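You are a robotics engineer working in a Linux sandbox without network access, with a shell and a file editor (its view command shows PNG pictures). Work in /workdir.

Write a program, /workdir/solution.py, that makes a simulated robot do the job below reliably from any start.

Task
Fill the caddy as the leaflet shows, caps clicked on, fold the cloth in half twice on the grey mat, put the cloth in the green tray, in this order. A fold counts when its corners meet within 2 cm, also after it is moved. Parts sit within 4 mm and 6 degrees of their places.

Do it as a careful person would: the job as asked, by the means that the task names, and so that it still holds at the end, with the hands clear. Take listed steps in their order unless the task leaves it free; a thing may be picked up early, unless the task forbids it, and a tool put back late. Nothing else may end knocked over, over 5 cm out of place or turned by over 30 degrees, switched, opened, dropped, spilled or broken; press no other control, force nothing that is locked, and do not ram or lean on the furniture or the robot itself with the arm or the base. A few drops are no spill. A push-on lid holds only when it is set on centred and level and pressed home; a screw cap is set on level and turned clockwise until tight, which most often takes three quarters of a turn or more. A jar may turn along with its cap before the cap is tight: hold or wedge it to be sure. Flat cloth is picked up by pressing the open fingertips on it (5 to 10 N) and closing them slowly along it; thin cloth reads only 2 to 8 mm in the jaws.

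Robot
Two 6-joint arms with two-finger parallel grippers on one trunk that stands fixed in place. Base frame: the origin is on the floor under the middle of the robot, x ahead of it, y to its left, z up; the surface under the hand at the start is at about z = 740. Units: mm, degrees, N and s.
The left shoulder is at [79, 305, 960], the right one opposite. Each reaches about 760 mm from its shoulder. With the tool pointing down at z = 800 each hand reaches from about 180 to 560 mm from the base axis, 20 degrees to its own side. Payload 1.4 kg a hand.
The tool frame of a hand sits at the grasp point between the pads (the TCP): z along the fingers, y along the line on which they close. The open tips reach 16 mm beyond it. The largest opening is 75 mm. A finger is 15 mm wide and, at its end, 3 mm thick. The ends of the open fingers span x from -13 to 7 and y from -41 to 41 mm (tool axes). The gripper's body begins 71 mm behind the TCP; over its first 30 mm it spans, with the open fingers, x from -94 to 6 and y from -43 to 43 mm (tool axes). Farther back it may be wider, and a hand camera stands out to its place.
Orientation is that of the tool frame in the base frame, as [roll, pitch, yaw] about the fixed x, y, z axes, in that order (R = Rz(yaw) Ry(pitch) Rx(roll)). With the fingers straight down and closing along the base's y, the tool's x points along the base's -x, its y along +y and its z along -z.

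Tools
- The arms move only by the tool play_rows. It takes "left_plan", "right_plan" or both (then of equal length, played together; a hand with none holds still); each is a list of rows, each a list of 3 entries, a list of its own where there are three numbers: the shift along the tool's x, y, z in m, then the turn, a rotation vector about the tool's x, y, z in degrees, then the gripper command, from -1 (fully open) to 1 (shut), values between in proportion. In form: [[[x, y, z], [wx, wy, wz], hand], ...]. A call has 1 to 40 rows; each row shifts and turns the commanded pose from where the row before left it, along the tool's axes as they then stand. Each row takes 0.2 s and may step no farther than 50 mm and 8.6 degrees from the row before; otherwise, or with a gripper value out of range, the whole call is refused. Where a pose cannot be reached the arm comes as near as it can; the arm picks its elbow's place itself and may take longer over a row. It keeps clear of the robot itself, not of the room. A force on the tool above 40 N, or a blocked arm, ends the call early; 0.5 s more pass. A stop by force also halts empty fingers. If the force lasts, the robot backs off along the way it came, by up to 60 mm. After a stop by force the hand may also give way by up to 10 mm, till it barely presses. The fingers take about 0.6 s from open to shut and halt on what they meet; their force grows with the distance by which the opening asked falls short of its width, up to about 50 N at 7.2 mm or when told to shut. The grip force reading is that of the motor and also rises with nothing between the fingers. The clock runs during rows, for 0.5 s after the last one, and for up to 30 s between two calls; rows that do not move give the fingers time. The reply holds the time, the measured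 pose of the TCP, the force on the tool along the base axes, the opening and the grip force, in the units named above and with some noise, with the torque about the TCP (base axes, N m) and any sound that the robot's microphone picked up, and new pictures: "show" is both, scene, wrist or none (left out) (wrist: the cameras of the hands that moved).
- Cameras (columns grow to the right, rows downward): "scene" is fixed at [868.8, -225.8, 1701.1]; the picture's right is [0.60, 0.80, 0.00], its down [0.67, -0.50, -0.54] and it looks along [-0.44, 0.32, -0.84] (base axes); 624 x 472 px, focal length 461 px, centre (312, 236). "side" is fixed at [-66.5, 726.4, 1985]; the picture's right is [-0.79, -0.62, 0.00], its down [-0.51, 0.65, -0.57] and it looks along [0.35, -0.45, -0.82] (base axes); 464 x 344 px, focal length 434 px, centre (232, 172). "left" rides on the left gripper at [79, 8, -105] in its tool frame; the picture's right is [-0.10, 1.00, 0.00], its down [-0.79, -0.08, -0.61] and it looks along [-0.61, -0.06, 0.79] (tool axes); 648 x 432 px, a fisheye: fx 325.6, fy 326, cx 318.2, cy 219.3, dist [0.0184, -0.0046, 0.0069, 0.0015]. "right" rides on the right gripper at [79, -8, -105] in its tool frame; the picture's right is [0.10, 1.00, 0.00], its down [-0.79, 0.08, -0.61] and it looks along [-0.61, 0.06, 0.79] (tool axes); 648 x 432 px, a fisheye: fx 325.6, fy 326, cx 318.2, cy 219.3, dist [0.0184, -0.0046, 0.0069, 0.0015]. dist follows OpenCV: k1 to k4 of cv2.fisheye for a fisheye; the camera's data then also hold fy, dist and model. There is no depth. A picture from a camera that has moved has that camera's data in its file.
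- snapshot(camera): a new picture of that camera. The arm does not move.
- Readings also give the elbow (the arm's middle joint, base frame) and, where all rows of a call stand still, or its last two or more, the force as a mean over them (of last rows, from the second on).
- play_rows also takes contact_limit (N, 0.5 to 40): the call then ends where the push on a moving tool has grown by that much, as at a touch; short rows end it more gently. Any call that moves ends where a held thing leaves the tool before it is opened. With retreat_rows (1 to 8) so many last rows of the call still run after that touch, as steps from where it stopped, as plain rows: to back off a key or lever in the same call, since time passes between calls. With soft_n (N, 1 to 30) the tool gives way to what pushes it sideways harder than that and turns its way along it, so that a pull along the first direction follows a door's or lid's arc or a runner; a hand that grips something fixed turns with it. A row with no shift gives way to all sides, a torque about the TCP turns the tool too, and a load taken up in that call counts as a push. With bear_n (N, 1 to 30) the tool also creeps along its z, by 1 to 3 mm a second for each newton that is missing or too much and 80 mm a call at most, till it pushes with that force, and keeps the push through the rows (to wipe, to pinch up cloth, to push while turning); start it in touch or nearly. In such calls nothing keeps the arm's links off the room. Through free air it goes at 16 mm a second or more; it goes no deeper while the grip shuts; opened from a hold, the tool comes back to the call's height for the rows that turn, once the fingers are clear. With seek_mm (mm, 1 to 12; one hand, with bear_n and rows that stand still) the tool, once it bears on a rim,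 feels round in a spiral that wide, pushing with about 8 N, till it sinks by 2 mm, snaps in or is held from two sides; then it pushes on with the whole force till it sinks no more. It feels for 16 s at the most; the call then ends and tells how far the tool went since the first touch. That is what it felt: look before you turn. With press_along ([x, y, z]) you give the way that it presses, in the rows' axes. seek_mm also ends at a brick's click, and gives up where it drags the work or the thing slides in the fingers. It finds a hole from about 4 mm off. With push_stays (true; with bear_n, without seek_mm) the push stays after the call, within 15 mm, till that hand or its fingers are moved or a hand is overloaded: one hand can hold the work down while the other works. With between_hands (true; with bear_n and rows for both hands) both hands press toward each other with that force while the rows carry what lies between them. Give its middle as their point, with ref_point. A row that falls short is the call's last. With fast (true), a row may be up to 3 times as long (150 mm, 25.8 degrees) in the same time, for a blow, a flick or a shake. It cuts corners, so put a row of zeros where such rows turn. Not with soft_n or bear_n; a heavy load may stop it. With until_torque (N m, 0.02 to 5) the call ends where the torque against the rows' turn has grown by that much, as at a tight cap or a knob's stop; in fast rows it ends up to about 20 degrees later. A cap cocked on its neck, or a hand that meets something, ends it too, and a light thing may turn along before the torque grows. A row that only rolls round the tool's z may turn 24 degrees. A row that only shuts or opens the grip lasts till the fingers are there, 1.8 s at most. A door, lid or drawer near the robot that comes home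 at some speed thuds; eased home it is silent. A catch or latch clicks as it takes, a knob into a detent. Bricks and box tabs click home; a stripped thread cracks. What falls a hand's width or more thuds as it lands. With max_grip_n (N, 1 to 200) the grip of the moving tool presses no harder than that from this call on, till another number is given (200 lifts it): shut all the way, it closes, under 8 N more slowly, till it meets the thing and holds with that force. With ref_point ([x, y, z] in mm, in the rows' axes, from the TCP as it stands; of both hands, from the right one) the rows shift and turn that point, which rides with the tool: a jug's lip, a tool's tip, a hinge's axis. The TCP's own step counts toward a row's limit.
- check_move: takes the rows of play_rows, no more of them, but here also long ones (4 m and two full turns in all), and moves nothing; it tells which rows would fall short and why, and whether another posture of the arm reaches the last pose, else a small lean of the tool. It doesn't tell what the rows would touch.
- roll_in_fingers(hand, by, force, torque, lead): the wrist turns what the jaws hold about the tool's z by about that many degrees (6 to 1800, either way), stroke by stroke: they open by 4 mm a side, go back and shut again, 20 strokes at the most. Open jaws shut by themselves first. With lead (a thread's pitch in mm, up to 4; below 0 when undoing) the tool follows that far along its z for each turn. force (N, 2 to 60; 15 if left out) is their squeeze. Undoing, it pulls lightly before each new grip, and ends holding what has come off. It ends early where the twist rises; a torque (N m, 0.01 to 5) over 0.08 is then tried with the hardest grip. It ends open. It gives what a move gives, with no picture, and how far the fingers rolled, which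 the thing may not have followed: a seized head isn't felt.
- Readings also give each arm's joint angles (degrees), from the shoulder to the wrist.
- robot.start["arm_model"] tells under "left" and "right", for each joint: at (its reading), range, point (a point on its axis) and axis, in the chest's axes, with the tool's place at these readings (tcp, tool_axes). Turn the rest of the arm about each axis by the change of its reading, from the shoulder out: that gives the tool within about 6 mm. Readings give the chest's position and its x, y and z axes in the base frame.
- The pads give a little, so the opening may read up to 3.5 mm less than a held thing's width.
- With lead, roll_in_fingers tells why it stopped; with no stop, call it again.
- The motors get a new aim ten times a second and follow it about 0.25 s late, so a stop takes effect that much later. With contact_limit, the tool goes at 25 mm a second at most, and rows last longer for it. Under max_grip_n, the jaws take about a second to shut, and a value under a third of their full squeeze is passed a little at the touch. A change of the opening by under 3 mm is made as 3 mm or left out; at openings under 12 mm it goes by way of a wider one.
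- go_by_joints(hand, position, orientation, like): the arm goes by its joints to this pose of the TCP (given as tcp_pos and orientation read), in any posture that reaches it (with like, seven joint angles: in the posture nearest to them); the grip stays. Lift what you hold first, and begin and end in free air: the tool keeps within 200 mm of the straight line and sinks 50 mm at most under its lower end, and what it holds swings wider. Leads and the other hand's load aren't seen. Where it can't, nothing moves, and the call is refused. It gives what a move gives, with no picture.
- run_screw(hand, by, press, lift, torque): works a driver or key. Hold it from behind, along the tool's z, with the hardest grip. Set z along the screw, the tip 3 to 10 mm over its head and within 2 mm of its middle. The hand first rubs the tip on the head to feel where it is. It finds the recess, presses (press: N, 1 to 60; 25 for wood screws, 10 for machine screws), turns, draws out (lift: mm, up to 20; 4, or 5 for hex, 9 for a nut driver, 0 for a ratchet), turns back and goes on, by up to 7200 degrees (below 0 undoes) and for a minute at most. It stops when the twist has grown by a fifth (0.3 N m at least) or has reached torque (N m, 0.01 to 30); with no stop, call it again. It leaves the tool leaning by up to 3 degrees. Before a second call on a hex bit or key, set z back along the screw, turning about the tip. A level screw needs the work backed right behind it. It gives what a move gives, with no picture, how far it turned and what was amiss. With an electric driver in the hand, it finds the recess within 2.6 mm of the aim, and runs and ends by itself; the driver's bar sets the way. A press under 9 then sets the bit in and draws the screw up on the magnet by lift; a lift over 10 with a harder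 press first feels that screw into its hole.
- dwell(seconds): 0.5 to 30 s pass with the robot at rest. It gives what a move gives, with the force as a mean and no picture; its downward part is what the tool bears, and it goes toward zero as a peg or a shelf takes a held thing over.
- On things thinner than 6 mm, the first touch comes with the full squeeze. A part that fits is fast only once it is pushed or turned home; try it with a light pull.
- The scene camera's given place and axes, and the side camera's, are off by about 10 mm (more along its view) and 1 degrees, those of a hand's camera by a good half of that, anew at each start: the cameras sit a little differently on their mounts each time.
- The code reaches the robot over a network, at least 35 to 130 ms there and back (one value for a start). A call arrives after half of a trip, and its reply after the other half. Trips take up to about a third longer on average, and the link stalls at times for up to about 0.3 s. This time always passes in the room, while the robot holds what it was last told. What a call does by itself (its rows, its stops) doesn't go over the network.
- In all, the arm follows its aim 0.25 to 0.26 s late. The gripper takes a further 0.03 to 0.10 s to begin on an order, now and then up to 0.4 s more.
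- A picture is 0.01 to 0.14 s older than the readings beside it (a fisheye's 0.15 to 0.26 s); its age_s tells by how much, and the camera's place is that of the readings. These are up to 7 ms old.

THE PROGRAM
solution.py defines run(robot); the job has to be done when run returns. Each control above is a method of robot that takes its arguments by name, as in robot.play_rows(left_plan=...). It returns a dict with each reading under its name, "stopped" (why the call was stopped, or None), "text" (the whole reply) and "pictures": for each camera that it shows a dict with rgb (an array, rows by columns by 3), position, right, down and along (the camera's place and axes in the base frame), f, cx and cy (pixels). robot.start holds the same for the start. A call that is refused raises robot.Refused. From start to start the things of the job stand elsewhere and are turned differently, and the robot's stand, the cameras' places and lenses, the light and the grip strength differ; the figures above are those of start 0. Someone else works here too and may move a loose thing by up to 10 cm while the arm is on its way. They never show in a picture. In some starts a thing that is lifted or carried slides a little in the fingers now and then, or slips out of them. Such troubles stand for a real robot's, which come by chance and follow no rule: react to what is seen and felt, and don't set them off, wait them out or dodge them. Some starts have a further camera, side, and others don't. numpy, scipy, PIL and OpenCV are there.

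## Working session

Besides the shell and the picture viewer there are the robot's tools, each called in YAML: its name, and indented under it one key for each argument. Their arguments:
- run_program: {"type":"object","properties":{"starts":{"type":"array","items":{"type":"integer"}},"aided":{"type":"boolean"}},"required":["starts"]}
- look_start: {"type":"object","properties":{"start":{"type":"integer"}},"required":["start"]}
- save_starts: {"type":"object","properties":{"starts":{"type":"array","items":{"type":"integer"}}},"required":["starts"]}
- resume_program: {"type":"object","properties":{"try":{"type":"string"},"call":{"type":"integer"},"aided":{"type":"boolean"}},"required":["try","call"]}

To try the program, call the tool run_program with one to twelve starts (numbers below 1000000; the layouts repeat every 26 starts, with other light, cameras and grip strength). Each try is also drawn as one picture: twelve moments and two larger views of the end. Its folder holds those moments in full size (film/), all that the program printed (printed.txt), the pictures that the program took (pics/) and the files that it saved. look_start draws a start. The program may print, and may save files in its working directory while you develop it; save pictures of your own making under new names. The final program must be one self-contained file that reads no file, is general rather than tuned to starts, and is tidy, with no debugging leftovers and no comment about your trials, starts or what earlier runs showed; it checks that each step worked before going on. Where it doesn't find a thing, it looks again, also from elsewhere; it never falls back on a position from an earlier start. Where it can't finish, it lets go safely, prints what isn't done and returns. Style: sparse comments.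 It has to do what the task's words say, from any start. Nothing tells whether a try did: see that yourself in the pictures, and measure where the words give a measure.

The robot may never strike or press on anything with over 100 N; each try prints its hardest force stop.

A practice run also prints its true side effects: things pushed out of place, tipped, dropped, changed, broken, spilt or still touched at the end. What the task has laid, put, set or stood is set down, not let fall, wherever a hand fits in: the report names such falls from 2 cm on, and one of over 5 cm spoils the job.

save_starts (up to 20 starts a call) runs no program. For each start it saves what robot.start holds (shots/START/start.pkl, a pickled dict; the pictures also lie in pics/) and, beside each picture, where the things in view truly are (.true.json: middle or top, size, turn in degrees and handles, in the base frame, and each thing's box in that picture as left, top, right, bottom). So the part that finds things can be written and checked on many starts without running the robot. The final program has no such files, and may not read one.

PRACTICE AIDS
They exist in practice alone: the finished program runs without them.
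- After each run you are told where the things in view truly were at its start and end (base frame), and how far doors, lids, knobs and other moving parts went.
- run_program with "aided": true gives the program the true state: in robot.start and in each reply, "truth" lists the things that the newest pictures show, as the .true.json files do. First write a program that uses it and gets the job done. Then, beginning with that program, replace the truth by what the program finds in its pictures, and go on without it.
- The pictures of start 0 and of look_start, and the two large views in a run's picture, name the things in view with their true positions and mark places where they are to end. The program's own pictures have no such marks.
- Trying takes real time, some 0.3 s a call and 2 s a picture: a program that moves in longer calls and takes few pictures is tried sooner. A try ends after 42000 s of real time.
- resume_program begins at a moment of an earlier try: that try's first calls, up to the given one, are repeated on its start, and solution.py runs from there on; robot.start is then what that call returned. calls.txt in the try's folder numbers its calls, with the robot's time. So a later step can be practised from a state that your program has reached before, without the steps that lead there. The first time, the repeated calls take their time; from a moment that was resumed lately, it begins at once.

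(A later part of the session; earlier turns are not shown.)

View /workdir/tmp/a.png

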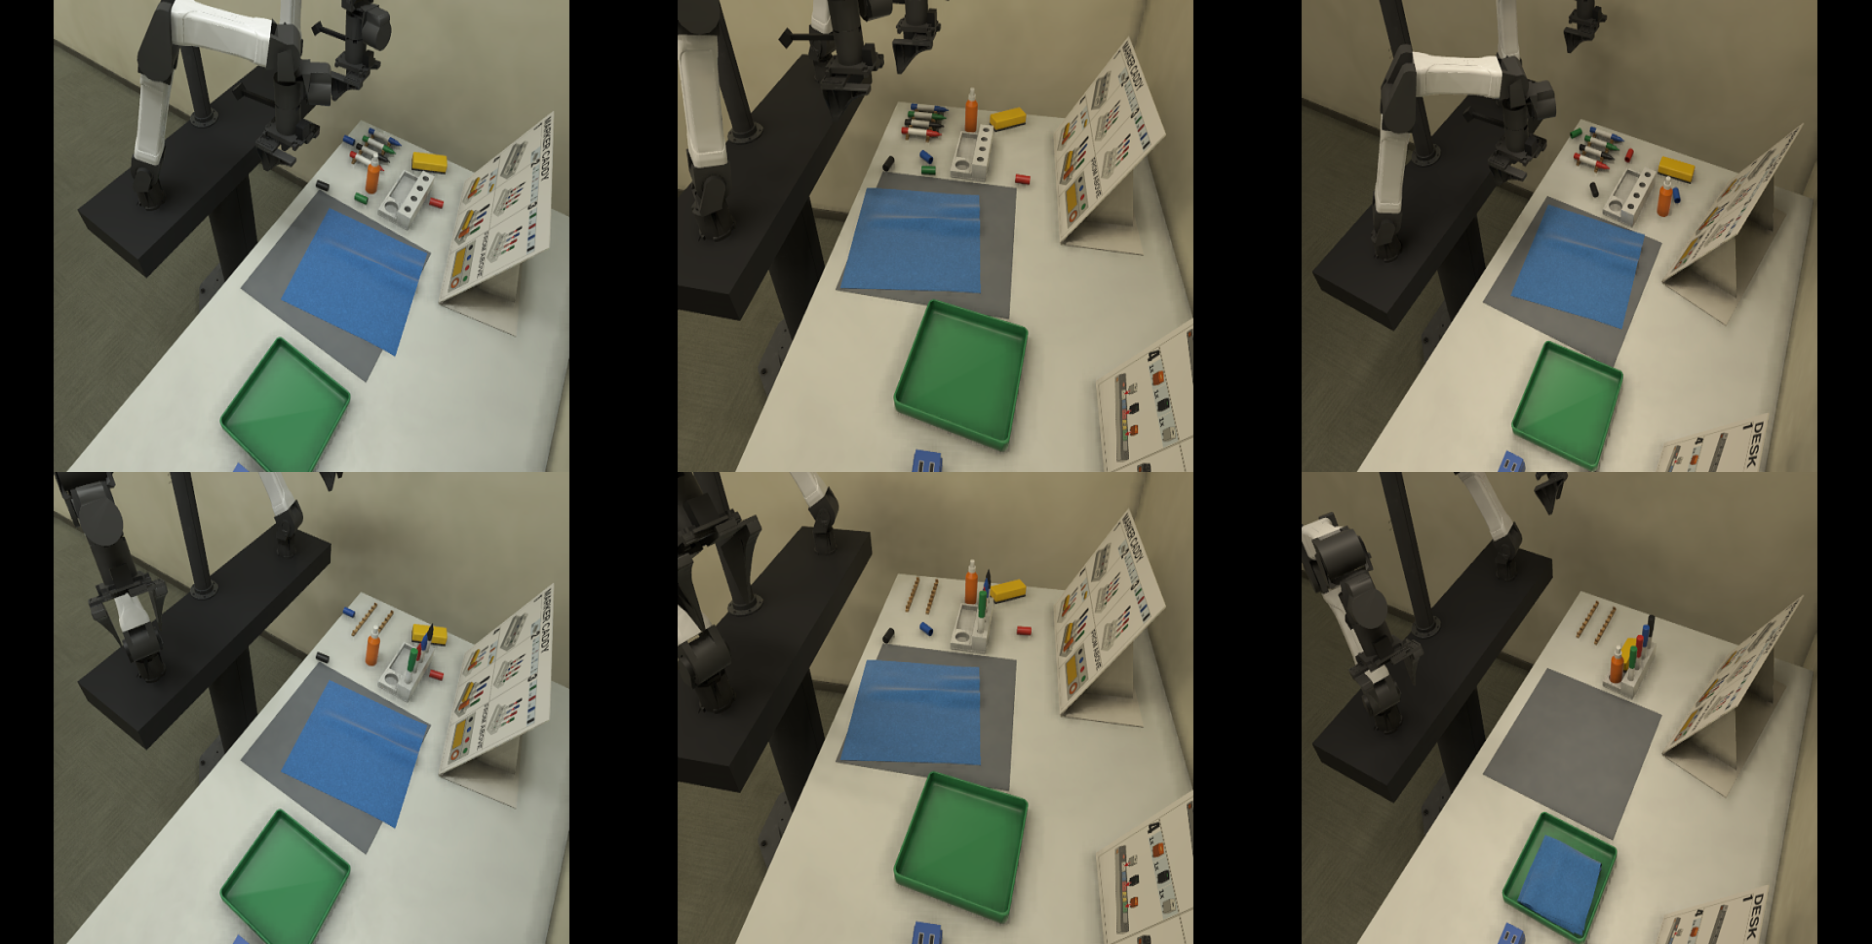

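```bash
cd /workdir; head -30 runs/154_start48/out.txt | cut -c1-150; echo ....; ./lg.sh 154_start49 'BRING' 40 130; echo; ./lg.sh 154_start49 '^red cap 0' 16 130
```

```text
VARIANT {'d': (11, 14, 17)}
checkpoint 78 survey
    refit caddy 0.92 moved [-0.7 -0.1  0.2] err [-0.6  0.2  0. ] tilt 0
green marker 0 80
    refit green marker 0.84 moved [-0.7 -0.3  0.3] err [-0.7  0.9  0.5] tilt 90
   take left tilt 0 q5 -1 q6 5 cost 12 True
    refit green marker 0.87 moved [ 1.7 -0.1 -0.2] err [0.9 0.8 0.2] tilt 90
   gripped 13.4 of 14.0 miss [0.2 0.3 0.8]
   put cost 4 left tilt 90 q5 60 q6 -0
   hold 0.85 [ 0.3  0.3 -0.7] [ 0.   0.6 -0.1] 13.4
    refit caddy 0.90 moved [ 0.1 -0.4  0.5] err [-0.5 -0.2  0.5] tilt 0
   hold 0.87 [ 0.2  0.5 -0.7] [0.  0.3 0.1] 13.4
   miss [-0.2 -1.3 -5.7] skew 0.4
   hold 0.89 [ 0.3  0.4 -0.8] [0.  0.4 0.3] 13.4
   miss [-0.2  1.4 -1.8] skew 0.6
   dip [-3.  -2.1 39.7] 2.1
   dip [ 1.6  2.  35.4] 6.4
   dip [ 1.7  2.1 31.4] 10.4
   lowered [ 1.8  1.2 28.4]
   lowered [ 3.   2.7 -0.1]
green marker 1 113
    refit caddy 0.90 moved [ 0.3  0.6 -0.4] err [-0.2  0.4  0.2] tilt 0
    seated? [ 0.2 -0.9  0.8] tilt 2.2 green marker 0.96 moved [ 0.3 -0.9  0.8] err [-0.3 -0.2  1.6] tilt 0
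checkpoint 115 green-marker
red marker 0 115
    refit red marker 0.85 moved [-0.1 -0.6  0.8] err [ 0.2 -0.4  1.1] tilt 90
   take left tilt 6 q5 -2 q6 -5 cost 13 True
    refit red marker 0.80 moved [-0.3 -0.4 -0.5] err [-0.2 -0.7  0.6] tilt 90
   gripped 13.3 of 14.0 miss [ 1.2 -1.  -0.4]
   put cost 4 left tilt 84 q5 -13 q6 1
....
BRING red cap 80; JUMP 81 red marker cap [688 108 750] [693 140 750]; JUMP 82 red marker cap [693 140 750] [690 194 750]; refit red cap 0.00 moved [0 0 0] err [3.3 -85.6 0.6] tilt 90; refit red cap 0.00 moved [0 0 0] err [3.3 -85.6 0.6] tilt 90; refit red cap 0.97 moved [-0.4 -0 0.6] err [-0.1 -0.5 0.3] tilt 90; cap end 0.12 ring 0.50 side 0.55;green marker 0 86; refit green marker 0.93 moved [-1.2 -0.6 0.5] err [-0.9 0.2 0.2] tilt 90; take left tilt 30 q5 -28 q6 19 cost 17 True; refit green marker 0.82 moved [0.9 0 -0.1] err [0 0.3 0.1] tilt 90; gripped 13.6 of 14.0 miss [1.1 -0.9 -0.5]; put cost 5 left tilt 90 q5 65 q6 -2; hold 0.75 [-1.6 0.6 -0.2] [-0 0.3 0.1] 13.3; refit caddy 0.88 moved [0.7 0.2 0.6] err [-0.4 -0 0.4] tilt 0; hold 0.89 [-1.6 0.5 -0.3] [-0 0.4 0] 13.3; miss [0.1 -0.4 -4.3] skew 0.2; hold 0.86 [-1.6 0.5 -0.3] [-0 0.3 0] 13.3; miss [0.5 -0.1 -1.1] skew 0.4; dip [-2.9 -1.3 38.8] 3.0; dip [0.5 1.4 35.7] 6.2; dip [0.6 1.1 30.9] 10.9; lowered [0 0.4 28.5]; lowered [0.7 0.8 0.8];green marker 1 115; refit caddy 0.82 moved [-0.4 -0.9 -0.7] err [-0.8 -0.9 -0.3] tilt 0; seated? [-0.1 -0.6 1] tilt 1.8 green marker 0.92 moved [-0 -0.6 1] err [-1 -0.2 1] tilt 0;checkpoint 117 green-marker;red marker 0 117; refit red marker 0.85 moved [-0.9 -0.3 0] err [-0.5 -0.3 0.2] tilt 90; take left tilt 12 q5 9 q6 -12 cost 14 True; refit red marker 0.79 moved [0 -0.1 0.3] err [-0.5 -0.4 0.5] tilt 90; gripped 16.8 of 14.0 miss [1.1 1.1 -0.2]; put cost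 4 left tilt 84 q5 47 q6 -8; hold 0.79 [-2.5 0.3 -0.5] [0.1 0.8 -0.6] 16.8; refit caddy 0.92 moved [0.6 0.1 0.8] err [-0.2 -0.8 0.5] tilt 0; hold 0.87 [-2.4 0.4 -0.6] [0.1 1 -0.6] 16.8; miss [1 0.5 -4.3] skew 0.2; hold 0.87 [-2.4 0.4 -0.5] [0.1 1 -0.6] 16.8; miss [-0.2 -1.1 0.9] skew 0.6; dip [-1 -3.2 40.6] 1.2;

red cap 0 250; refit red cap 1.00 moved [-0.8 0.7 -0.1] err [-1 0.2 0.1] tilt 90; cap end 0.19 ring 0.43 side 0.84; STUCK no hand can bring the red cap to its place 252;red cap 1 252; refit red cap 1.00 moved [0.4 -0.2 0.1] err [-0.6 -0 0.2] tilt 90; cap end 0.20 ring 0.51 side 0.82; STUCK no hand can bring the red cap to its place 254;red cap 2 254; refit red cap 1.00 moved [0.1 0.3 -0] err [-0.5 0.2 0.2] tilt 90; cap end 0.25 ring 0.47 side 0.87; STUCK no hand can bring the red cap to its place 256;red cap 3 257; refit red cap 1.00 moved [-0.5 -0.5 0.1] err [-1 -0.3 0.3] tilt 90; cap end 0.18 ring 0.52 side 0.83; STUCK no hand can bring the red cap to its place 259;red cap 4 260;
```

```bash
cd /workdir; ./lg.sh 154_start51 '^eraser 0' 90 130; cat dev/full.py; cat dev/rec.py | head -90
```

```text
eraser 0 402; refit eraser 0.96 moved [-1.3 -0.6 0.5] err [-1.4 -0.2 0.7] tilt 0; take left tilt 30 q5 -3 q6 5 cost 17 True; refit eraser 0.97 moved [2.7 0.7 -0.9] err [1.3 0.5 -0.2] tilt 0; gripped 44.5 of 44.5 miss [0.4 -0.2 1.4]; put cost 13 left tilt 32 q5 -31 q6 95; hold 0.94 [0.2 0.6 -1.4] [-0.4 -0.2 -0.1] 44.5; refit caddy 0.89 moved [0.2 1.1 -0.3] err [0.9 0.4 0.5] tilt 0; hold 0.84 [-1.9 0.4 -0.6] [-0 0.5 0.1] 44.5; refit caddy 0.72 moved [0.2 0.3 0.2] err [1.1 0.6 0.7] tilt 0; miss [0.5 2.3 -6.2] skew 0.7; hold 0.86 [-1.9 0.3 -0.6] [0 0.4 0.1] 44.5; unmoved? 0.66 / 0.66 [0.2 0.9 0]; refit caddy 0.66 moved [0.2 0.6 0] err [1.2 1.2 0.7] tilt 0; miss [2.4 0.2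 1] skew 0.9; hold 0.80 [-1.9 0.1 -0.5] [-0 0.2 0] 44.5; unmoved? 0.62 / 0.62 [-0.2 -0.1 -0.1]; refit caddy 0.62 moved [-0.1 -0.1 -0] err [1.1 1.1 0.7] tilt 0; miss [0.1 0.4 -0.6] skew 0.6; dip [4.4 -1.8 6.9] 0.8; dip [2.6 -1 6.8] 1.0; dip [2.1 -1 6.1] 1.5; dip [2.5 -5.1 5.4] 2.3; dip [-0 -1.7 0.6] 7.6; lowered [1.7 -2.8 -0.6]; lowered [1.9 -4.2 -1];eraser 1 437; refit caddy 0.90 moved [0.2 -0.3 -0.3] err [0.3 0.8 0.3] tilt 0; seated? [-0.3 2.1 2.6] tilt 4.9 eraser 0.65 moved [-0.3 2.1 2.6] err [-0.5 2.9 -5.7] tilt 20; refit caddy 0.89 moved [-0.9 0.9 -0.4] err [-0.6 1.7 -0] tilt 0; seated? [0.9 0.4 9.5] tilt 8.0 eraser 0.57 moved [0.9 0.4 9.5] err [-0.5 2 0.9] tilt 20; refit caddy 0.91 moved [0.2 -1.9 0.2] err [-0.4 -0.3 0.2] tilt 0; seated? [0.3 0.2 3.5] tilt 3.2 eraser 0.66 moved [0.3 0.2 3.5] err [-0.7 -0.1 -5] tilt 20;checkpoint 443 eraser;bottle 0 443; refit bottle 0.91 moved [-1.9 -0.6 -0.1] err [-1.3 -0.4 1.3] tilt 0; take left tilt 36 q5 8 q6 -11 cost 13 True; refit bottle 0.94 moved [-0.9 0.7 0.3] err [-2.2 0.3 1.6] tilt 0; gripped 21.3 of 22.0 miss [0.4 -0.5 1.7]; put cost 4 left tilt 36 q5 -12 q6 16; hold 0.94 [-2.7 0.9 -0.2] [0.4 -0.2 -0.3] 21.3; refit caddy 0.71 moved [0.3 2.9 0.6] err [-0.1 2.6 0.8] tilt 0; hold 0.81 [1 0.2 0.4] [-0.2 0.5 0.2] 21.3; refit caddy 0.77 moved [0 -1.5 -0.3] err [-0.1 1.1 0.4] tilt 0; miss [4.8 -4.2 -1.5] skew 0.9; hold 0.93 [-1.2 0.2 0.2] [-0.1 -0.2 0] 21.3; refit caddy 0.76 moved [-0.1 -1 0] err [-0.1 0.1 0.5] tilt 0; miss [-2.4 1.2 -0.7] skew 0.5; hold 0.80 [2 0.2 0.5] [-0.2 0.9 0.1] 21.3; refit caddy 0.72 moved [-0.2 0.5 0.5] err [-0.4 0.6 1] tilt 0; miss [3.2 -2.5 3.1] skew 1.6; hold 0.89 [-1 0.1 0.2] [-0.1 -0.2 0] 21.3; refit caddy 0.74 moved [-0.2 0.5 -0.2] err [-0.6 1.1 0.8] tilt 0; miss [-3.6 3.8 -1.3] skew 1.0; hold 0.74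 [1.8 0.2 0.5] [-0.2 0.8 0.2] 21.3; refit caddy 0.72 moved [-0.1 0 0.1] err [-0.6 1.1 0.9] tilt 0; miss [4.5 -3 1.6] skew 0.7; dip [0.9 1.2 19.2] 0.6; dip [3.1 -1.4 17.3] 2.7; dip [4.1 -1.2 17] 3.1; dip [5.9 -1 17] 3.1; dip [4.7 -1.7 17.2] 2.9; dip [4.7 -1.7 16.8] 3.4; swing 0.96 [-1.4 1.9 1.2] tilt 15 true [13]; hold 0.92 [-0.9 0.2 0.2] [0.1 0.1 -0.1] 21.3; put cost 4 left tilt 36 q5 -11 q6 16; hold 0.89 [-1.2 0.1 0.2] [0 0.2 -0.1] 21.3; refit caddy 0.73 moved [0.5 -0.6 -0.2] err [-0.1 0.5 0.7] tilt 0; miss [-1.3 1.1 -6.4] skew 0.2; hold 0.93 [-0.6 0.1 0.2] [-0.1 0.3 0] 21.3; refit caddy 0.77 moved [-0.3 0.9 0.3] err [-0.4 1.4 1] tilt 0; miss [-0.3 0.8 1.1] skew 0.7; dip [2.8 2.6 19.6] 0.3; dip [0.4 -1.8 15.3] 4.8; dip [0.9 -0.9 11.2] 9.0; lowered [0.8 0.7 7.8]; lowered [0.9 0.2 1.9];bottle 1 506; refit caddy 0.87 moved [-0.6 -0.4 -0.5] err [-1 1 0.5] tilt 0; seated? [2.1 1.4 2.4] tilt 1.3 bottle 0.84 moved [2 1.3 2.4] err [0.3 1.3 0.9] tilt 0;checkpoint 508 bottle;eraser 0 508; refit caddy 0.84 moved [0.2 -1 -0.2] err [-0.8 -0.1 0.2] tilt 0; seated? [0.9 -3 6.1] tilt 5.5 eraser 0.60 moved [0.9 -3 6.1] err [-0.6 -3.2 -2.1] tilt 20; refit caddy 0.83 moved [1.6 1.9 0.8] err [0.8 1.8 1.1] tilt 0; seated? [-1.9 -0.7 -0.3] tilt 2.0 eraser 0.23 moved [-1.9 -0.7 -0.3] err [-1.9 1 -7.7] tilt 20; refit caddy 0.81 moved [-1.5 -1.9 0.1] err [-0.7 -0 1.1] tilt 0; seated? [0.9 1 5.6] tilt 8.3 eraser 0.36 moved [0.9 1 5.6] err [-0.5 0.9 -1.8] tilt 20; refit eraser 0.70 moved [3.1 1.3 2.9] err [1.7 1.2 -4.5] tilt 20; STUCK no hand can bring the eraser to its place 516;eraser 1 517;
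def run(robot):
    robot = Rec(robot); t0 = time.time()
    try:
        pick_variant()
        b = restore(Job, robot) if robot.start['clock'] > 1 else Job(robot); stage = getattr(b, 'step', 0)
        for k, name in enumerate(K('steps', ['survey', 'fill', 'fold_once', 'fold_again', 'stow'])):
            if k < stage: continue
            getattr(b, name)(); b.clear_off(); b.shot(name); b.step = k + 1
            if k > 1: b.tell(name.upper())
            checkpoint(b, name.replace('_', '-'))
    except Stuck as e: log('STUCK', e, *[f.name for f in traceback.extract_tb(e.__traceback__)][1:]); print('STUCK', e); b.give_up()
    except Exception: print(traceback.format_exc()[-300:]); log(traceback.format_exc())
    print('calls', robot.n, 'real %.0f' % (time.time() - t0))
import pickle, time, os, traceback, glob, io
np.set_printoptions(precision=1, suppress=True, linewidth=200)
class Rec:
    def __init__(self, robot, n0=0):
        self._r = robot; self.n = n0; self.start = robot.start; self.Refused = robot.Refused
        self._f = open('log.pkl', 'wb'); self._t = open('text.txt', 'w'); self.truth = {}; self.last = robot.start
        self._save('start', {}, robot.start)
    def _save(self, name, kw, r):
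        r2 = dict(r)
        r2['pictures'] = {k: {**{a: b for a, b in v.items() if a != 'rgb'}, 'png': cv2.imencode('.png', v['rgb'])[1]} for k, v in r.get('pictures', {}).items()} if name == 'start' else list(r.get('pictures', {}))
        pickle.dump((self.n, name, kw, r2), self._f); self._f.flush()
        for t in r.get('truth') or []:
            o = self.truth.get(t['name']); self.truth[t['name']] = t; c = lambda t: np.array(t.get('centre') or t.get('top') or [0, 0, 0], float)
            if o and norm(c(t) - c(o)) > 7 and abs(c(t)[2] - c(o)[2]) < 2 and t['name'] != 'cloth' and c(t)[2] < 812: log('   JUMP', self.n, t['name'], c(o), c(t))
        extra = [l for l in r.get('text', '').split('\n') if l and not l.startswith(('left_', 'right_', 'chest', 'clock', 'left joints', 'right joints'))]
        print(self.n, name, {k: (len(v) if k.endswith('plan') else v) for k, v in kw.items()}, r.get('clock'), r.get('stopped'), extra, file=self._t, flush=True)
    def __getattr__(self, name):
        f = getattr(self._r, name)
        def g(**kw):
            self.n += 1
            r = f(**kw); self._save(name, kw, r)
            if 'clock' in r and name != 'check_move': self.last = r
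            return r
        return g
_out = []
def log(*a):
    if not _out: _out.append(open('out.txt', 'w'))
    print(*a, file=_out[0], flush=True)
Solid.pad = 0.
def _png(b): return cv2.imdecode(b, 1)
def _blank(c): return c.__new__(c)
class _P(pickle.Pickler):
    def __init__(s, f):
        super().__init__(f); s.names = {id(v): k for k, v in globals().items() if isinstance(v, (type, Shape)) and k[0] != '_' or k in ('_png', '_blank')}
    def persistent_id(s, o):
        if isinstance(o, Rec): return 'robot'
        if isinstance(o, View) : o.__dict__.pop('colour', None); o.__dict__.pop('dullness', None); o.__dict__.pop('clear', None)
        return s.names.get(id(o))
def dump(o, path):
    with open(path, 'wb') as f: _P(f).dump(o)
def undump(path, robot=None):
    class U(pickle.Unpickler):
        def persistent_load(s, k): return robot if k == 'robot' else globals()[k]
    return U(open(path, 'rb')).load()
def checkpoint(bench, tag=''):
    r = bench.robot
    dump(bench.__dict__, 'ck_%d_%s_%s.pkl' % (r.n, tag, r.last.get('clock'))); log('checkpoint', r.n, tag)
def restore(cls, robot):
    st = robot.start; best = None
    for f in sorted(glob.glob('/workdir/runs/' + open('/workdir/tmp/from').read().strip() + '*/ck_*.pkl')):
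        if abs(float(f[:-4].split('_')[-1]) - st['clock']) > 15: continue
        d = undump(f, robot)
        miss = sum(np.abs(a.q - joints_of(st, a.side)).max() for a in d['arms']) + abs(float(f[:-4].split('_')[-1]) - st['clock']) - 9 * (os.path.exists('/workdir/tmp/from') and '/' + open('/workdir/tmp/from').read().strip() in f)
        if best is None or miss <= best[0]: best = miss, f, d
    b = cls.__new__(cls); b.__dict__.update(best[2]); robot.n = int(os.path.basename(best[1]).split('_')[1]); log('restored', best[1], best[0])
    return b
```

```bash
cd /workdir; cat f2.sh; ./f2.sh 156 0 12 13 22 44 70 30 56; cat dev/cdbg.py | cut -c1-260
```

```text
#!/bin/bash
# f2.sh RUN starts... : fold-2 log in (u,v,z)
R=$1; shift
python3 - $R "$@" <<'PY'
import sys,re,numpy as np
for s in sys.argv[2:]:
    t=open(f'runs/{sys.argv[1]}_start{s}/out.txt',errors='ignore').read();site=re.search(r'site.* (\w+)\n',t)[1];t=t[t.find('FOLD_ONCE'):t.find('FOLD_AGAIN')];o=[]
    for l in t.split('\n')[1:]:
        l=re.sub(r' +',' ',l).strip();w=l.split(' ')[0]
        if 'SPREAD' in l:
            P=[np.array(p.split(','),float) for p in l.split('|')[1:4]]
            o.append(w+' '+'|'.join('%d,%d,%d'%(round((p[0]-p[1])*.707),round((p[0]+p[1])*.707),p[2]) for p in P))
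        elif w in('pin','pinch','inset','@c3','blue'): o.append(re.sub(r'@c3 |\.(?=[ \]])|inner |pinch ','',l))
    print(s,site,'; '.join(o))
PY
0 left pin [32 1] [33 4]; left tilt 18 z -0.6 4.8 -> 1.4 slid -3.1 opening 2.7; blue 0.00 21; inset -20 23; laid15 -35,1,15|2,2,2|-34,-4,12; laid f-35,12 t-34,13; open f-37,9 t-20,12; iron f-14,4 t-20,6; up f-16,45 t-20,11 v-2; above -1,0,3|2,2,2|-21,-2,10; above 0,0,3|3,1,2|-4,3,9
12 left pin [28 1] [36 2]; left tilt 7 z -0.3 4.2 -> 1.9 slid -1.8 opening 2.0; blue 0.00 21; inset -24 24; laid18 -37,1,17|-4,2,10|-37,-1,14; laid f-36,11 t-37,15; open f-36,12 t-21,11; iron f-12,5 t-20,8; up f-29,36 t-21,11 v1; above 2,1,4|0,1,3|-21,1,10; above 2,1,5|-1,2,3|-9,8,9; above 4,-1,4|-1,1,3|-4,1,9
13 left pin [31 3] [35 2]; left tilt 14 z -0.7 3.5 -> 1.8 slid -5.1 opening 1.7; blue 1.00 21; pin [34 5] [32 2]; left tilt 14 z -0.7 4.0 -> 1.3 slid -5.7 opening 2.7; blue 0.00 21; inset -22 26; laid15 -35,-3,27|-6,11,1|-33,-7,20; laid f-32,12 t-33,21; open f-35,10 t-25,19; iron f-12,5 t-4,3; up f-18,40 t-3,18 v2; above 9,-6,0|-6,11,1|-4,2,17
22 left pin [26 1] [35 -2]; left tilt 14 z -0.4 3.3 -> 1.6 slid 0.0 opening 2.7; blue 0.00 21; inset -24 26; laid48 -47,0,22|-9,2,11|-37,-7,14; laid f-35,11 t-37,15; open f-35,12 t-13,15; iron f-10,8 t-2,6; up f-14,41 t-3,12 v-5; above 12,-2,0|-4,3,3|-2,-5,11; above 12,-2,0|-4,3,3|-2,-2,10
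44 left pin [32 -1] [36 -3]; left tilt 13 z 0.2 5.8 -> 1.5 slid 1.1 opening 1.8; blue 1.00 21; pin [33 8] [31 5]; left tilt 13 z 0.5 5.8 -> 2.0 slid -1.0 opening 3.0; blue 0.00 21; inset -19 32; laid33 -48,4,29|-18,11,13|-37,-1,9; laid f-38,11 t-37,10; open f-40,8 t-25,16; iron f-8,7 t-1,3; up f-10,42 t-7,17 v-0; above 23,2,0|-4,12,1|-7,0,16
70 left pin [31 -3] [35 -0]; left tilt 19 z -2.7 4.2 -> 0.6 slid -2.9 opening 1.9; blue 0.00 21; inset -20 28; laid36 -37,2,19|-10,10,10|-35,-5,15; laid f-33,11 t-35,16; open f-32,14 t-10,10; iron f-9,4 t-10,4; up f-16,40 t-10,9 v-5; above 20,-4,0|-6,10,2|-10,-6,8
30 left pin [25 -0] [34 6]; left tilt 20 z -0.1 5.1 -> 1.9 slid -3.7 opening 1.6; blue 1.00 21; pin [30 1] [33 6]; left tilt 18 z -0.5 5.0 -> 1.8 slid -2.6 opening 2.2; blue 1.00 21; pin [40 2] [38 10]; left tilt 18 z -0.6 4.7 -> 1.8 slid -5.2 opening 1.6; blue 1.00 21
56 left pin [25 3] [34 6]; left tilt 14 z -0.9 3.4 -> 1.4 slid -3.1 opening 1.7; blue 1.00 21
def _corners(self):
    T = self.robot.truth
    if 'cloth' not in T or 'grey mat' not in T: return None
    m = T['grey mat']['top']; C = (self.mat * flat(m[0], m[1], MAT).inv()).carry(np.array(T['cloth']['own_corners'], float))
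    if not hasattr(self, 'c0'): self.c0 = int(np.argmax(C[:, 1] - C[:, 0]))
    return np.roll(C, -self.c0, 0)[::-1 if hasattr(self, 'flipped') else 1]
def _tell(self, tag, seen=None, view=None):
    C = _corners(self); s = ''
    if view is not None: cv2.imwrite('v_%03d_%s.jpg' % (self.robot.n, tag.replace(' ', '-')), view.rgb[..., ::-1])
    if C is None: return log(tag, self.robot.n, seen)
    f = lambda c: '%4.0f,%4.0f,%3.0f|' % tuple(c @ getattr(self, 'turned', np.eye(3))); t = self.robot.truth['cloth']
    if seen is not None: s = 'err ' + ' '.join('%.1f,%.1f' % tuple((p - C[norm(C - p).argmin()])[:2]) for p in np.atleast_2d(seen))
    elif view is not None and tag[:3] in ('nea', 'far', 'end'): s = 'UNSEEN'
    two = norm(C[0] - C[1]) < 150
    log('%-12s %3d c3 %s' % (tag, self.robot.n, f(self.mat.inv().carry(C[3:])[0])), f(C[0] - C[2 if two else 3]), *((f(C[1] - C[2]), f(C[3] - C[2]), 'SPREAD %.0f xy %.0f' % (max(norm(p - q) for p, q in combinations(C, 2)), max(norm((p - q)[:2]) for p, q in com
        'top %.0f' % (t['top_z'] - MAT), '%.1f %.1f' % (self.left.opening, self.right.opening), s)
def _fingers(self, arm, way):
    T = arm.tool(); f = T.carry(fingertip(T.R) + np.array([[0, 1, 0], [0, -1, 0]]) * arm.opening / 2); f = f[np.argsort(f @ way)]
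    if arm.opening > 15:
        self._f0 = f; C = _corners(self)
        if C is not None: log('     pin', *[(np.array([way, np.cross(UP, way)]) @ (f[1] - c)).round() for c in C if norm(c - f[0]) < 50][:2])
    else: log('     pinch', arm.side, 'tilt %.0f z %.1f %.1f -> %.1f inner slid %.1f opening %.1f' % (np.degrees(np.arccos(-T.R[2, 2])), *(self._f0[:, 2] - MAT), f[0, 2] - MAT, (f[1] - self._f0[1]) @ way, arm.opening))
Motion.tell, Motion.fingers, Motion.corners = _tell, _fingers, _corners
_K = {}
def K(name, default): return _K.get(name, default)
def pick_variant():
    V = eval(open('/workdir/tmp/variants').read()); k = 0
    if isinstance(V, dict): V = [v for S, v in V.items() if int(os.getcwd().split('start')[-1].split('_')[0]) in S] or [{}]
    while True:
        try: os.mkdir('/workdir/tmp/lock/%d' % k); break
        except FileExistsError: k += 1
    _K.update(V[k % len(V)]); log('VARIANT', _K)

def _say(self, tag, arm, corner, way):
    C = _corners(self)
    if C is None: return
    F = np.array([way, np.cross(UP, way), UP]); C = (C[[2, 1, 0, 3] if norm(C[0] - C[1]) < 150 else [3, 0]] - corner) @ F.T
    T = arm.tool(); f = T.carry(fingertip(T.R) + np.array([[0, 1, 0], [0, -1, 0]]) * arm.opening / 2); f = (f[np.argsort(f @ way)] - corner) @ F.T
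    log('.%-6s' % tag, '%.0f %.0f %.1f %.1f #' % (*f[0], f[1, 2]), '|'.join('%.0f %.0f %.0f' % tuple(c) for c in C), arm.opening)
Motion.say = _say
def _trial(b):
    arm = b.right; corner, edges = b.stack; depth = K('depth', 42); way = -unit(sum(edges)); b.shot('x'); C = b.corners(); corner = level(C[2])
    say = lambda tag: (cv2.imwrite('v_%03d_%s.jpg' % (b.robot.n, tag), b.look(arm).rgb[..., ::-1]), b.say(tag, arm, corner, way))
    out = 5 - min((C - corner) @ way); arm.facing = -1
    tool = b.astride(arm, corner, way, -1, depth, 4, out)
    b.hover(arm, tool, depth + out); say('before'); b.scoop(arm, tool, way, 4)
    b.carry({arm: [arm.tool().shifted(22 * UP + 5 * way), b.holding(arm, level(arm.grasp + 15 * way, MAT + 50), way)]}, 12); say('up')
    if b.corners()[:, 2].min() < MAT + 25: raise Stuck('missed')
    spot = level(arm.grasp + 280 * way)
    b.carry({arm: [b.holding(arm, spot - back * way + up * UP, way) for back, up in [(245, 125), (190, 230), (170, 200), (130, 160), (80, 105), (35, 45), (15, 22)]]}, 12)
    b.unroll({arm: (spot, way)}, depth, 4, 3); corner = spot; say('free')
Folder.trial = _trial
def _rear(self, tag, hinges, picture=False):
    for arm, (spot, way) in hinges.items():
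        if picture: cv2.imwrite('v_%03d_%s-%s.jpg' % (self.robot.n, tag, arm.side), self.look(arm).rgb[..., ::-1])
        C = _corners(self)
        if C is None: return
        lo, hi = (2, 3) if len(hinges) == 1 else (3, 0) if arm is self.left else (2, 1)
        F = np.array([way, np.cross(UP, way), UP]); f = arm.tool().carry(TIP + np.array([[0, 1, 0], [0, -1, 0]]) * arm.opening / 2); f = f[np.argmin(f @ way)]
        a, c = F @ (f - level(C[lo])), F @ (C[hi] - level(C[lo]))
        log('@c%d %s f%.0f,%.0f t%.0f,%.0f' % (hi, tag, a[0], a[2], c[0], c[2]) + (' v%.0f' % c[1] if tag == 'up' else ''))
Motion.rear = _rear
```

```bash
cd /workdir; cat t80.py; cat src/c_arm.py | sed -n 1,130p
```

```text
# fold-2 picks: depth, tips in jaws at laid (rel. finger), first 'above'
import glob,re,sys,numpy as np
rows=[]
def uv(l):
    P=[np.array(p.split(','),float) for p in l.split('|')[1:4]]
    return np.array([(round((p[0]-p[1])*.707),round((p[0]+p[1])*.707),int(p[2])) for p in P])
for d in glob.glob('runs/1[4-9][0-9]_start*'):
    r=int(d[5:8])
    if not int(sys.argv[1])<=r<=int(sys.argv[2]): continue
    t=open(d+'/out.txt',errors='ignore').read();i=t.find('\nFOLD_ONCE')
    if i<0: continue
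    t=t[i:];F=np.array(t.split('|')[1].split(','),float)
    a=re.search(r'\nabove .*SPREAD.*',t);l=re.search(r'\nlaid\d+ .*SPREAD.*',t)
    if not a or not l: continue
    t=t[:a.start()];P=re.findall(r'pinch (\w)\w+ tilt (\d+) z (\S+) (\S+) -> (\S+) inner slid (\S+) opening (\S+)',t);I=re.search(r'inset (\S+) (\S+)',t);f=re.search(r'@c3 laid f\S+,(\S+)',t)
    if not f: continue
    L=uv(l[0]);A=uv(a[0]);p=P[-1];dep=np.hypot(float(I[1]),float(I[2]))
    rows.append((dep,'%s%s n%d in%s,%s F%d sl%.0f op%s lz%d,%d >%s|%s'%(d[5:].replace('_start','/'),p[0],len(P),I[1][1:],I[2],round((F[0]+F[1])*.707),float(p[5]),p[6],L[0,2]-int(f[1]),L[2,2]-int(f[1]),'%d,%d'%tuple(A[0,:2]),'%d,%d,%d'%tuple(A[2]))))
print('\n'.join('%.0f %s'%r for r in sorted(rows)))
FLEX = np.array([0., .035, .065, .13, .35, 0.])
BACKLASH = .11
STICTION = np.array([.24, .25, .2, .15, .15, .15])
STIFFNESS = np.radians([80e3, 80e3, 80e3, 10e3, 10e3, 10e3])
LINK_MASS = [0., 1.47, .98, .47, .4, .8]
OPEN = 75.


class Stuck(Exception):
    """A step that did not work."""


class Lost(Stuck):
    """A thing that is nowhere to be seen."""


class Halted(Stuck):
    """A move that ended early."""


class Slipped(Halted):
    """A thing that has left the fingers."""


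def joint_axes(frames):
    return [frame[..., k] for frame, k in zip(frames, (2, 1, 1, 1, 2, 0))]


def droop(side, q):
    """Degrees by which the links hang off their motors under their own weight."""
    origins, frames, _, _ = chain(side, q)
    centres = [origins[0], (origins[1] + origins[2]) / 2, (origins[2] + origins[3]) / 2 + 20 * frames[2][..., 2],
               (origins[3] + origins[4]) / 2, origins[4] + 20 * frames[4][..., 0], origins[4] + frames[5] @ [80., 0., -10.]]
    torque = np.stack([sum(np.sum(np.cross(centres[k] - origins[j], -.00981 * LINK_MASS[k] * UP) * axis, -1)
                           for k in range(j, 6)) for j, axis in enumerate(joint_axes(frames))], -1)
    return FLEX * torque + BACKLASH * np.tanh(torque / .05)


class Arm:
    """One arm. Its joint angles are those of the motors; its poses are true ones, as far as it is calibrated."""

    def __init__(self, side, reply):
        self.side = side
        self.offsets = np.zeros(6)
        self.mount = Pose(*MOUNT[side])
        self.base = Pose()
        self.lens = Lens(reply['pictures'][side])
        self.lead = np.zeros(6)
        self.grip = -1.
        self.held = self.hold = self.grasp = None
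        self.read(reply)
        self.order = self.q.copy()

    def read(self, reply):
        self.q = inverse(self.side, *pose_of(reply, self.side))
        if not np.all(np.abs(self.q - joints_of(reply, self.side)) < 3):
            self.q = joints_of(reply, self.side)
        self.q[0] -= BACKLASH * self.lead[0]
        self.opening = reply[self.side + '_grip_width']
        self.force = np.array(reply.get(self.side + '_mean force', reply[self.side + '_ft_force']), float)

    def tool(self, q=None):
        q = self.q if q is None else q
        return self.base * Pose(*forward(self.side, q + self.offsets + droop(self.side, q)))

    def joints(self, tool):
        local = (self.base.inv() * tool)[...]
        q = inverse(self.side, local.p, local.R) - self.offsets
        return q - droop(self.side, q - droop(self.side, q))

    def balls(self, q, opening, load=None):
        """Balls that cover the arm from the elbow on, and what it holds."""
        origins, frames, _, _ = chain(self.side, q + self.offsets)
        fore = [origins[2] + frames[2] @ [x, 0., z] for x, z in ((0, 0), (60, 55), (120, 60), (180, 60), (245, 60))]
        centres = self.base.carry(np.stack(fore + [origins[4], origins[4] + 55 * frames[4][..., 2]], -2))
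        radii = np.broadcast_to(np.array([48., 38, 36, 36, 44, 44, 42])[:, None], centres.shape[:-1] + (1,))
        hand = hand_balls(self.side, opening)
        hand = hand if load is None else np.r_[hand, load]
        return np.concatenate([carry_balls(self.tool(q), hand), np.concatenate([centres, radii], -1)], -2)

    def load(self):
        return carry_balls(self.hold, self.held.shape.balls) if self.held else None

    def solids(self):
        """The arm as an obstacle for the other one."""
        balls, half = self.balls(self.q, self.opening)[-8:], self.opening / 2
        balls = np.r_[balls, [[*(balls[1, :3] + SHOULDER[self.side]) / 2, 70]]]
        hand = [box(-97, 9, -47, 47, -103, -69), box(0, 97, -26, 26, -123, -87)]
        hand += [box(x, 7, -half - thick, half + thick, z - 18, z) for x, thick, z in ((-24, 5, 16), (-43, 12, -2), (-62, 19, -20), (-88, 27, -38), (-88, 27, -52))]
        return [Solid(Pose(centre), [0, 0, 0], pad=r) for *centre, r in balls] + [solid.at(self.tool()) for solid in hand]

    def levers(self, point, q=None):
        """Millimetres that a point of the tool moves for a degree of each joint."""
        q = self.q if q is None else q
        return ((self.tool(q + .01 * np.eye(6)) * Pose(point)).p - (self.tool(q) * Pose(point)).p).T / .01

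    def line(self, goal, step=25., start=None):
        start = start or self.tool()
        n = int(max(norm(goal.p - start.p) / step, norm(turn_of(start.R.T @ goal.R)) / 5)) + 1
        return self.joints(start.toward(goal, np.arange(1, n + 1) / n))

    def sweep(self, vias, step=30.):
        """A path through joint space, in steps that rows can take."""
        path, start = [], self.q
        for via in vias:
            poses = self.tool(np.linspace(start, via, 25))
            shift = norm(np.diff(poses.p, axis=0)).max()
            swing = norm(turn_of(np.swapaxes(poses.R[:-1], 1, 2) @ poses.R[1:])).max()
            ticks = np.linspace(0, 1, int(24 * max(shift / step, swing / 6)) + 2)
            path += list(start + np.outer(np.r_[ticks[1] / 2, ticks[1:-1], 1 - ticks[1] / 3, 1], via - start))
            start = via

    def orders(self, path):
        """Motor orders for a path: each joint is led by as much as friction keeps it back."""
        orders, last = [], self.q
        for q in path:
            moved = np.abs(q - last) > .02
            self.lead = np.where(moved, np.sign(q - last), self.lead)
            last = np.where(moved, q, last)
            orders.append(last + STICTION * self.lead)
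        return np.array(orders)

    def steps(self, orders):
        poses = Pose(*forward(self.side, np.r_[[self.order], orders]))
        steps = poses[:-1].inv() * poses[1:]
        return steps.p, turn_of(steps.R)

    def rows(self, orders, grips):
        return [[(p / 1000).tolist(), w.tolist(), float(g)] for p, w, g in zip(*self.steps(orders), grips)]
```

```bash
cd /workdir; cat > t83.py <<'E'
# fold-2 laying: hand attitude against where the tips land
import glob,re,sys,pickle,numpy as np
from lib import *
def uv(l):
    P=[np.array(p.split(','),float) for p in l.split('|')[1:4]]
    return np.array([(round((p[0]-p[1])*.707),round((p[0]+p[1])*.707),int(p[2])) for p in P])
def reply(d,n):
    f=open(d+'/log.pkl','rb')
    while True:
        k,name,kw,r=pickle.load(f)
        if k==n: return r
rows=[]
for d in glob.glob('runs/1[4-9][0-9]_start*'):
    r=int(d[5:8])
    if not int(sys.argv[1])<=r<=int(sys.argv[2]): continue
    t=open(d+'/out.txt',errors='ignore').read();i=t.find('\nFOLD_ONCE')
    if i<0: continue
    t=t[i:];F=np.array(t.split('|')[1].split(','),float)
    a=re.search(r'\nabove .*SPREAD.*',t);l=re.search(r'\nlaid\d+ +(\d+) .*SPREAD.*',t)
    if not a or not l: continue
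    t=t[:a.start()];P=re.findall(r'pinch (\w+) tilt (\d+) z (\S+) (\S+) -> (\S+) inner slid (\S+) opening (\S+)',t);I=re.search(r'inset (\S+) (\S+)',t)
    g=lambda k:re.findall(r'@c3 %s f(\S+) t(\S+)'%k,t)
    if not g('laid'): continue
    _,R=pose_of(reply(d,int(l[1])),P[-1][0]);way=heading(-45);v=np.cross(UP,way)
    lean,pitch=np.degrees(np.arcsin([R[:,2]@way,R[:,2]@v]));y=R[:,1]*np.sign(R[:,1]@way);tw=bearing(y)+45
    A=uv(a[0])
    rows.append((abs(pitch),'%s%s n%d l%.0f p%.0f t%.0f F%d in%.0f L%s O%s I%s >%s|%s'%(d[5:].replace('_start','/'),P[-1][0][0],len(P),lean,pitch,tw,round((F[0]+F[1])*.707),np.hypot(float(I[1]),float(I[2])),'/'.join(g('laid')[0]),g('open')[0][1],g('iron')[-1][1],'%d,%d'%tuple(A[0,:2]),'%d,%d,%d'%tuple(A[2]))))
print('\n'.join(r[1] for r in sorted(rows)))
E
python3 t83.py 153 156
```

```text
154/47l n1 l25 p-0 t6 F-11 in35 L-33,13/-36,18 O-16,14 I-1,3 >4,4|-1,4,9
155/12l n1 l17 p-0 t0 F-11 in40 L-39,10/-43,24 O-11,15 I-5,6 >8,5|-4,1,6
153/3l n1 l25 p0 t4 F-10 in35 L-35,12/-38,17 O-21,10 I-0,2 >8,-1|-2,-2,6
156/0l n1 l16 p0 t1 F-1 in30 L-35,12/-34,13 O-20,12 I-20,6 >-1,0|-21,-2,10
153/23r n2 l4 p-1 t11 F-4 in46 L-46,10/-46,10 O-35,21 I-12,9 >4,-15|-11,0,8
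154/51l n1 l29 p1 t8 F-11 in35 L-33,11/-35,16 O-26,22 I-6,3 >6,-1|-5,5,5
155/8l n1 l17 p-1 t0 F-9 in31 L-32,12/-33,10 O-33,6 I-28,5 >-13,-1|-28,10,6
154/32l n1 l17 p-2 t0 F-4 in34 L-33,13/-36,24 O-21,14 I3,3 >13,-1|5,4,5
156/3l n1 l21 p2 t7 F-11 in33 L-33,10/-33,12 O-22,12 I-8,4 >4,1|-11,-1,12
156/4l n2 l14 p2 t0 F-9 in38 L-39,10/-42,19 O-19,7 I-19,5 >2,6|-20,1,5
155/4l n1 l17 p-2 t3 F-9 in38 L-39,9/-39,9 O-28,19 I-6,6 >3,3|-13,-1,17
154/43l n1 l25 p-2 t6 F-11 in35 L-38,11/-41,19 O-21,12 I-19,6 >2,2|-19,2,5
155/13l n1 l15 p2 t-0 F-9 in36 L-33,12/-34,17 O-6,19 I11,14 >15,5|11,7,7
153/20r n1 l5 p2 t-3 F-4 in34 L-33,10/-33,18 O-22,9 I-25,8 >-17,-6|-25,-9,7
153/15l n1 l28 p-2 t-3 F-2 in35 L-32,11/-33,15 O-24,15 I2,2 >11,1|0,6,15
154/50r n1 l7 p-2 t-6 F-10 in39 L-41,10/-42,10 O-34,15 I-2,3 >-4,-1|-7,4,16
156/12l n1 l17 p3 t-0 F-8 in34 L-36,11/-37,15 O-21,11 I-20,8 >2,1|-21,1,10
156/44l n2 l32 p3 t-2 F-4 in37 L-38,11/-37,10 O-25,16 I-1,3 >23,2|-7,0,16
156/70l n1 l36 p3 t4 F-4 in34 L-33,11/-35,16 O-10,10 I-10,4 >20,-4|-10,-6,8
153/14l n1 l25 p-3 t10 F-10 in36 L-36,9/-38,14 O-20,11 I-17,5 >4,0|-16,4,5
153/22l n1 l49 p3 t6 F-1 in34 L-35,14/-37,15 O-26,20 I8,2 >25,-2|14,7,6
154/44l n1 l32 p3 t11 F-11 in35 L-36,12/-34,13 O-20,20 I8,16 >22,1|7,4,16
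153/24r n1 l7 p-3 t-5 F-9 in37 L-37,12/-38,15 O-22,10 I-19,7 >-6,1|-18,-1,7
156/13l n2 l15 p3 t14 F-6 in34 L-32,12/-33,21 O-25,19 I-4,3 >9,-6|-4,2,17
154/45l n1 l20 p4 t-5 F-8 in34 L-32,15/-33,20 O-22,8 I-7,6 >2,-11|-9,-1,8
154/41l n1 l25 p-4 t8 F-13 in35 L-34,12/-37,19 O-21,11 I-1,2 >0,-3|-2,-2,6
156/22l n1 l46 p4 t16 F-9 in35 L-35,11/-37,15 O-13,15 I-2,6 >12,-2|-2,-5,11
156/14l n1 l24 p4 t-1 F-7 in34 L-34,11/-34,12 O-15,21 I-4,3 >-5,4|-5,-1,9
156/18l n1 l30 p6 t-3 F-10 in37 L-39,10/-40,10 O-25,16 I-15,4 >3,-1|-15,4,6
154/35l n1 l24 p6 t-4 F-10 in35 L-36,11/-35,10 O-30,18 I-1,13 >16,12|-4,-4,16
153/18l n1 l30 p8 t-3 F-8 in39 L-40,13/-40,12 O-27,19 I-1,14 >5,-1|-6,1,17
155/18l n1 l29 p9 t-3 F-10 in40 L-42,11/-42,10 O-32,19 I-4,4 >1,-4|-10,3,18
```

```bash
cd /workdir; cat > t84.py <<'E'
# fold-2 unroll: c0 / c3 (u,z) call by call
import glob,re,sys,pickle,numpy as np
from lib import *
rows=[]
for d in glob.glob('runs/1[4-9][0-9]_start*'):
    r=int(d[5:8])
    if not int(sys.argv[1])<=r<=int(sys.argv[2]): continue
    t=open(d+'/out.txt',errors='ignore').read();i=t.find('\nFOLD_ONCE')
    if i<0: continue
    t=t[i:];l=re.search(r'\nlaid(\d+) +(\d+) .*SPREAD.*',t);a=re.search(r'\nabove +(\d+)',t)
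    if not l or not a: continue
    f=open(d+'/log.pkl','rb');c0=None;out=[];n=int(l[2]);last=None
    while True:
        k,name,kw,r=pickle.load(f)
        C=[np.array(x['own_corners'],float) for x in r.get('truth') or [] if x['name']=='cloth']
        if C and c0 is None: c0=int(np.argmax(C[0][:,1]-C[0][:,0]))
        if k>int(a[1]): break
        if k>=n and C:
            C=np.roll(C[0],-c0,0);D=C-C[2];s='%d,%d/%d,%d'%(D[0]@heading(-45),D[0,2],D[3]@heading(-45),D[3,2])
            if last is None or np.abs(D-last).max()>2.5: out.append('%d:'%(k-n)+s);last=D
    rows.append((D[0]@heading(-45),d[5:].replace('_start','/')+' l'+l[1]+' '+' '.join(out)[2:]))
print('\n'.join(r[1] for r in sorted(rows)))
E
python3 t84.py 154 156; grep -a -A14 "^$(grep -a '^laid' runs/156_start70/out.txt | tail -1 | awk '{print $2}') " runs/156_start70/text.txt | cut -c1-60
```

```text
155/8 l18 -31,12/-32,9 1:-16,12/-33,5 2:-12,2/-28,5
156/14 l28 -36,15/-34,11 1:-13,20/-14,20 2:-4,2/-4,2 4:-4,7/-5,8
154/50 l6 -42,27/-41,9 1:-1,4/-33,14 2:0,1/-14,13 5:-3,2/-19,13 9:-2,1/-16,14 10:0,3/-15,17 11:0,2/-1,3 14:-6,1/-7,2 17:-5,1/-3,2 18:-3,2/-2,11 19:-3,2/-7,16
156/0 l15 -34,15/-33,12 1:-1,3/-20,11 3:-1,2/-19,5 5:-1,3/-20,10
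154/41 l25 -36,18/-36,18 1:-5,9/-21,10 2:0,1/-5,3 4:-1,1/-8,4 5:-6,2/-12,5 7:0,1/-7,4 8:2,1/-2,3 9:1,3/-5,8 10:0,0/-1,2 13:0,1/-12,2 14:0,1/-7,3 15:0,1/0,2 16:0,1/-5,3 17:0,4/-2,6
155/18 l32 -50,25/-42,9 1:0,8/-31,18 3:1,2/-3,4 5:0,4/-8,17
154/45 l16 -35,33/-32,19 1:-6,11/-21,7 2:1,8/-12,5 5:0,9/-19,4 8:0,8/-14,5 10:5,0/-7,5 13:1,4/-12,5 17:2,4/-9,8
154/43 l21 -38,14/-41,18 1:0,1/-21,11 2:4,1/-18,3 4:0,1/-22,3 5:-2,2/-26,3 7:6,1/-18,3 8:4,1/-23,6 9:4,0/-19,5 11:0,0/-21,5
156/12 l18 -36,17/-36,14 1:2,4/-21,10 3:4,2/-19,7 4:2,4/-24,10 5:2,4/-21,10
156/4 l12 -42,26/-41,18 1:2,6/-19,6 2:2,2/-18,4 4:2,5/-22,8 5:2,5/-19,5
156/18 l31 -44,18/-39,9 1:0,6/-20,13 2:0,6/-24,15 3:4,1/-14,3 5:2,2/-19,5 6:2,4/-14,6
155/4 l15 -41,24/-38,8 1:0,10/-27,18 2:2,2/-5,6 4:2,5/-11,15
154/47 l21 -33,15/-36,17 1:0,13/-15,13 2:5,2/0,6 5:0,5/-9,6 7:4,2/-3,6 8:6,1/0,6 9:4,4/-2,8 10:5,1/0,3 12:2,1/-3,3 13:1,1/-7,3 15:1,1/-2,3 17:2,3/-1,7
156/3 l24 -34,15/-33,11 1:1,12/-21,11 3:4,2/-8,3 6:4,8/-11,12
154/51 l30 -36,16/-35,15 1:0,26/-25,21 2:12,3/-7,3 4:8,3/-12,3 5:7,2/-16,3 6:7,3/-13,2 7:12,3/-7,2 8:9,0/-7,8 9:10,0/-6,2 11:8,2/-12,2 12:4,2/-16,2 13:4,1/-12,2 14:4,1/-2,2 15:6,3/-4,5
155/12 l18 -42,22/-43,23 1:-1,27/-11,18 2:-2,24/-11,14 3:8,3/-4,5
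156/13 l15 -35,27/-32,20 1:-4,26/-24,18 2:9,2/-3,3 5:9,0/-3,17
156/22 l48 -46,22/-36,14 1:10,1/-14,16 3:12,0/-2,5 5:12,0/-2,8 6:12,0/-2,11
154/32 l18 -37,30/-36,23 1:-1,23/-21,13 2:12,7/-4,5 5:7,9/-12,5 8:14,5/-7,7 9:14,2/-5,5 10:14,1/4,3 12:11,1/0,3 13:9,5/-4,4 15:12,1/4,3
155/13 l15 -33,21/-33,16 1:-2,30/-9,17 2:0,29/-6,18 3:14,6/10,13 5:14,2/11,8
154/35 l28 -48,35/-34,9 1:-5,39/-30,17 2:21,0/-5,13 5:14,0/-16,13 7:16,1/-4,13 9:16,1/-1,13 11:14,1/-5,13 12:12,5/-11,14 13:13,2/-7,13 14:14,1/1,13 15:14,0/-2,13 16:15,0/-4,16
156/70 l36 -37,19/-34,15 1:18,2/-9,9 3:19,0/-9,4 6:19,0/-9,8
154/44 l33 -45,26/-33,12 1:12,0/-20,19 3:14,5/-5,19 6:12,0/-7,19 7:16,2/-2,17 8:24,0/5,16 12:21,0/1,17 13:19,2/-4,18 15:24,1/6,17
156/44 l33 -48,29/-36,9 1:0,39/-25,16 2:-5,36/-24,15 3:23,2/0,2 5:23,0/-2,10 6:23,0/-7,16
200 play_rows {'left_plan': 1} 399.0 None []
201 play_rows {'left_plan': 5} 400.6 None []
202 play_rows {'left_plan': 1} 401.3 None []
203 play_rows {'left_plan': 9} 403.7 None []
204 play_rows {'left_plan': 3} 404.9 None []
205 play_rows {'left_plan': 3} 406.0 None []
206 play_rows {'left_plan': 3} 407.2 None []
207 play_rows {'left_plan': 1, 'show': 'wrist'} 408.0 None [
208 play_rows {'left_plan': 29} 414.4 None []
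209 play_rows {'right_plan': 21} 419.5 None []
210 play_rows {'right_plan': 4} 421.1 None []
211 play_rows {'right_plan': 1, 'show': 'wrist'} 421.9 None 
212 play_rows {'right_plan': 21} 427.2 None []
213 snapshot {'camera': 'scene'} None None ['taken']
214 play_rows {'right_plan': 26} 433.1 None []
```

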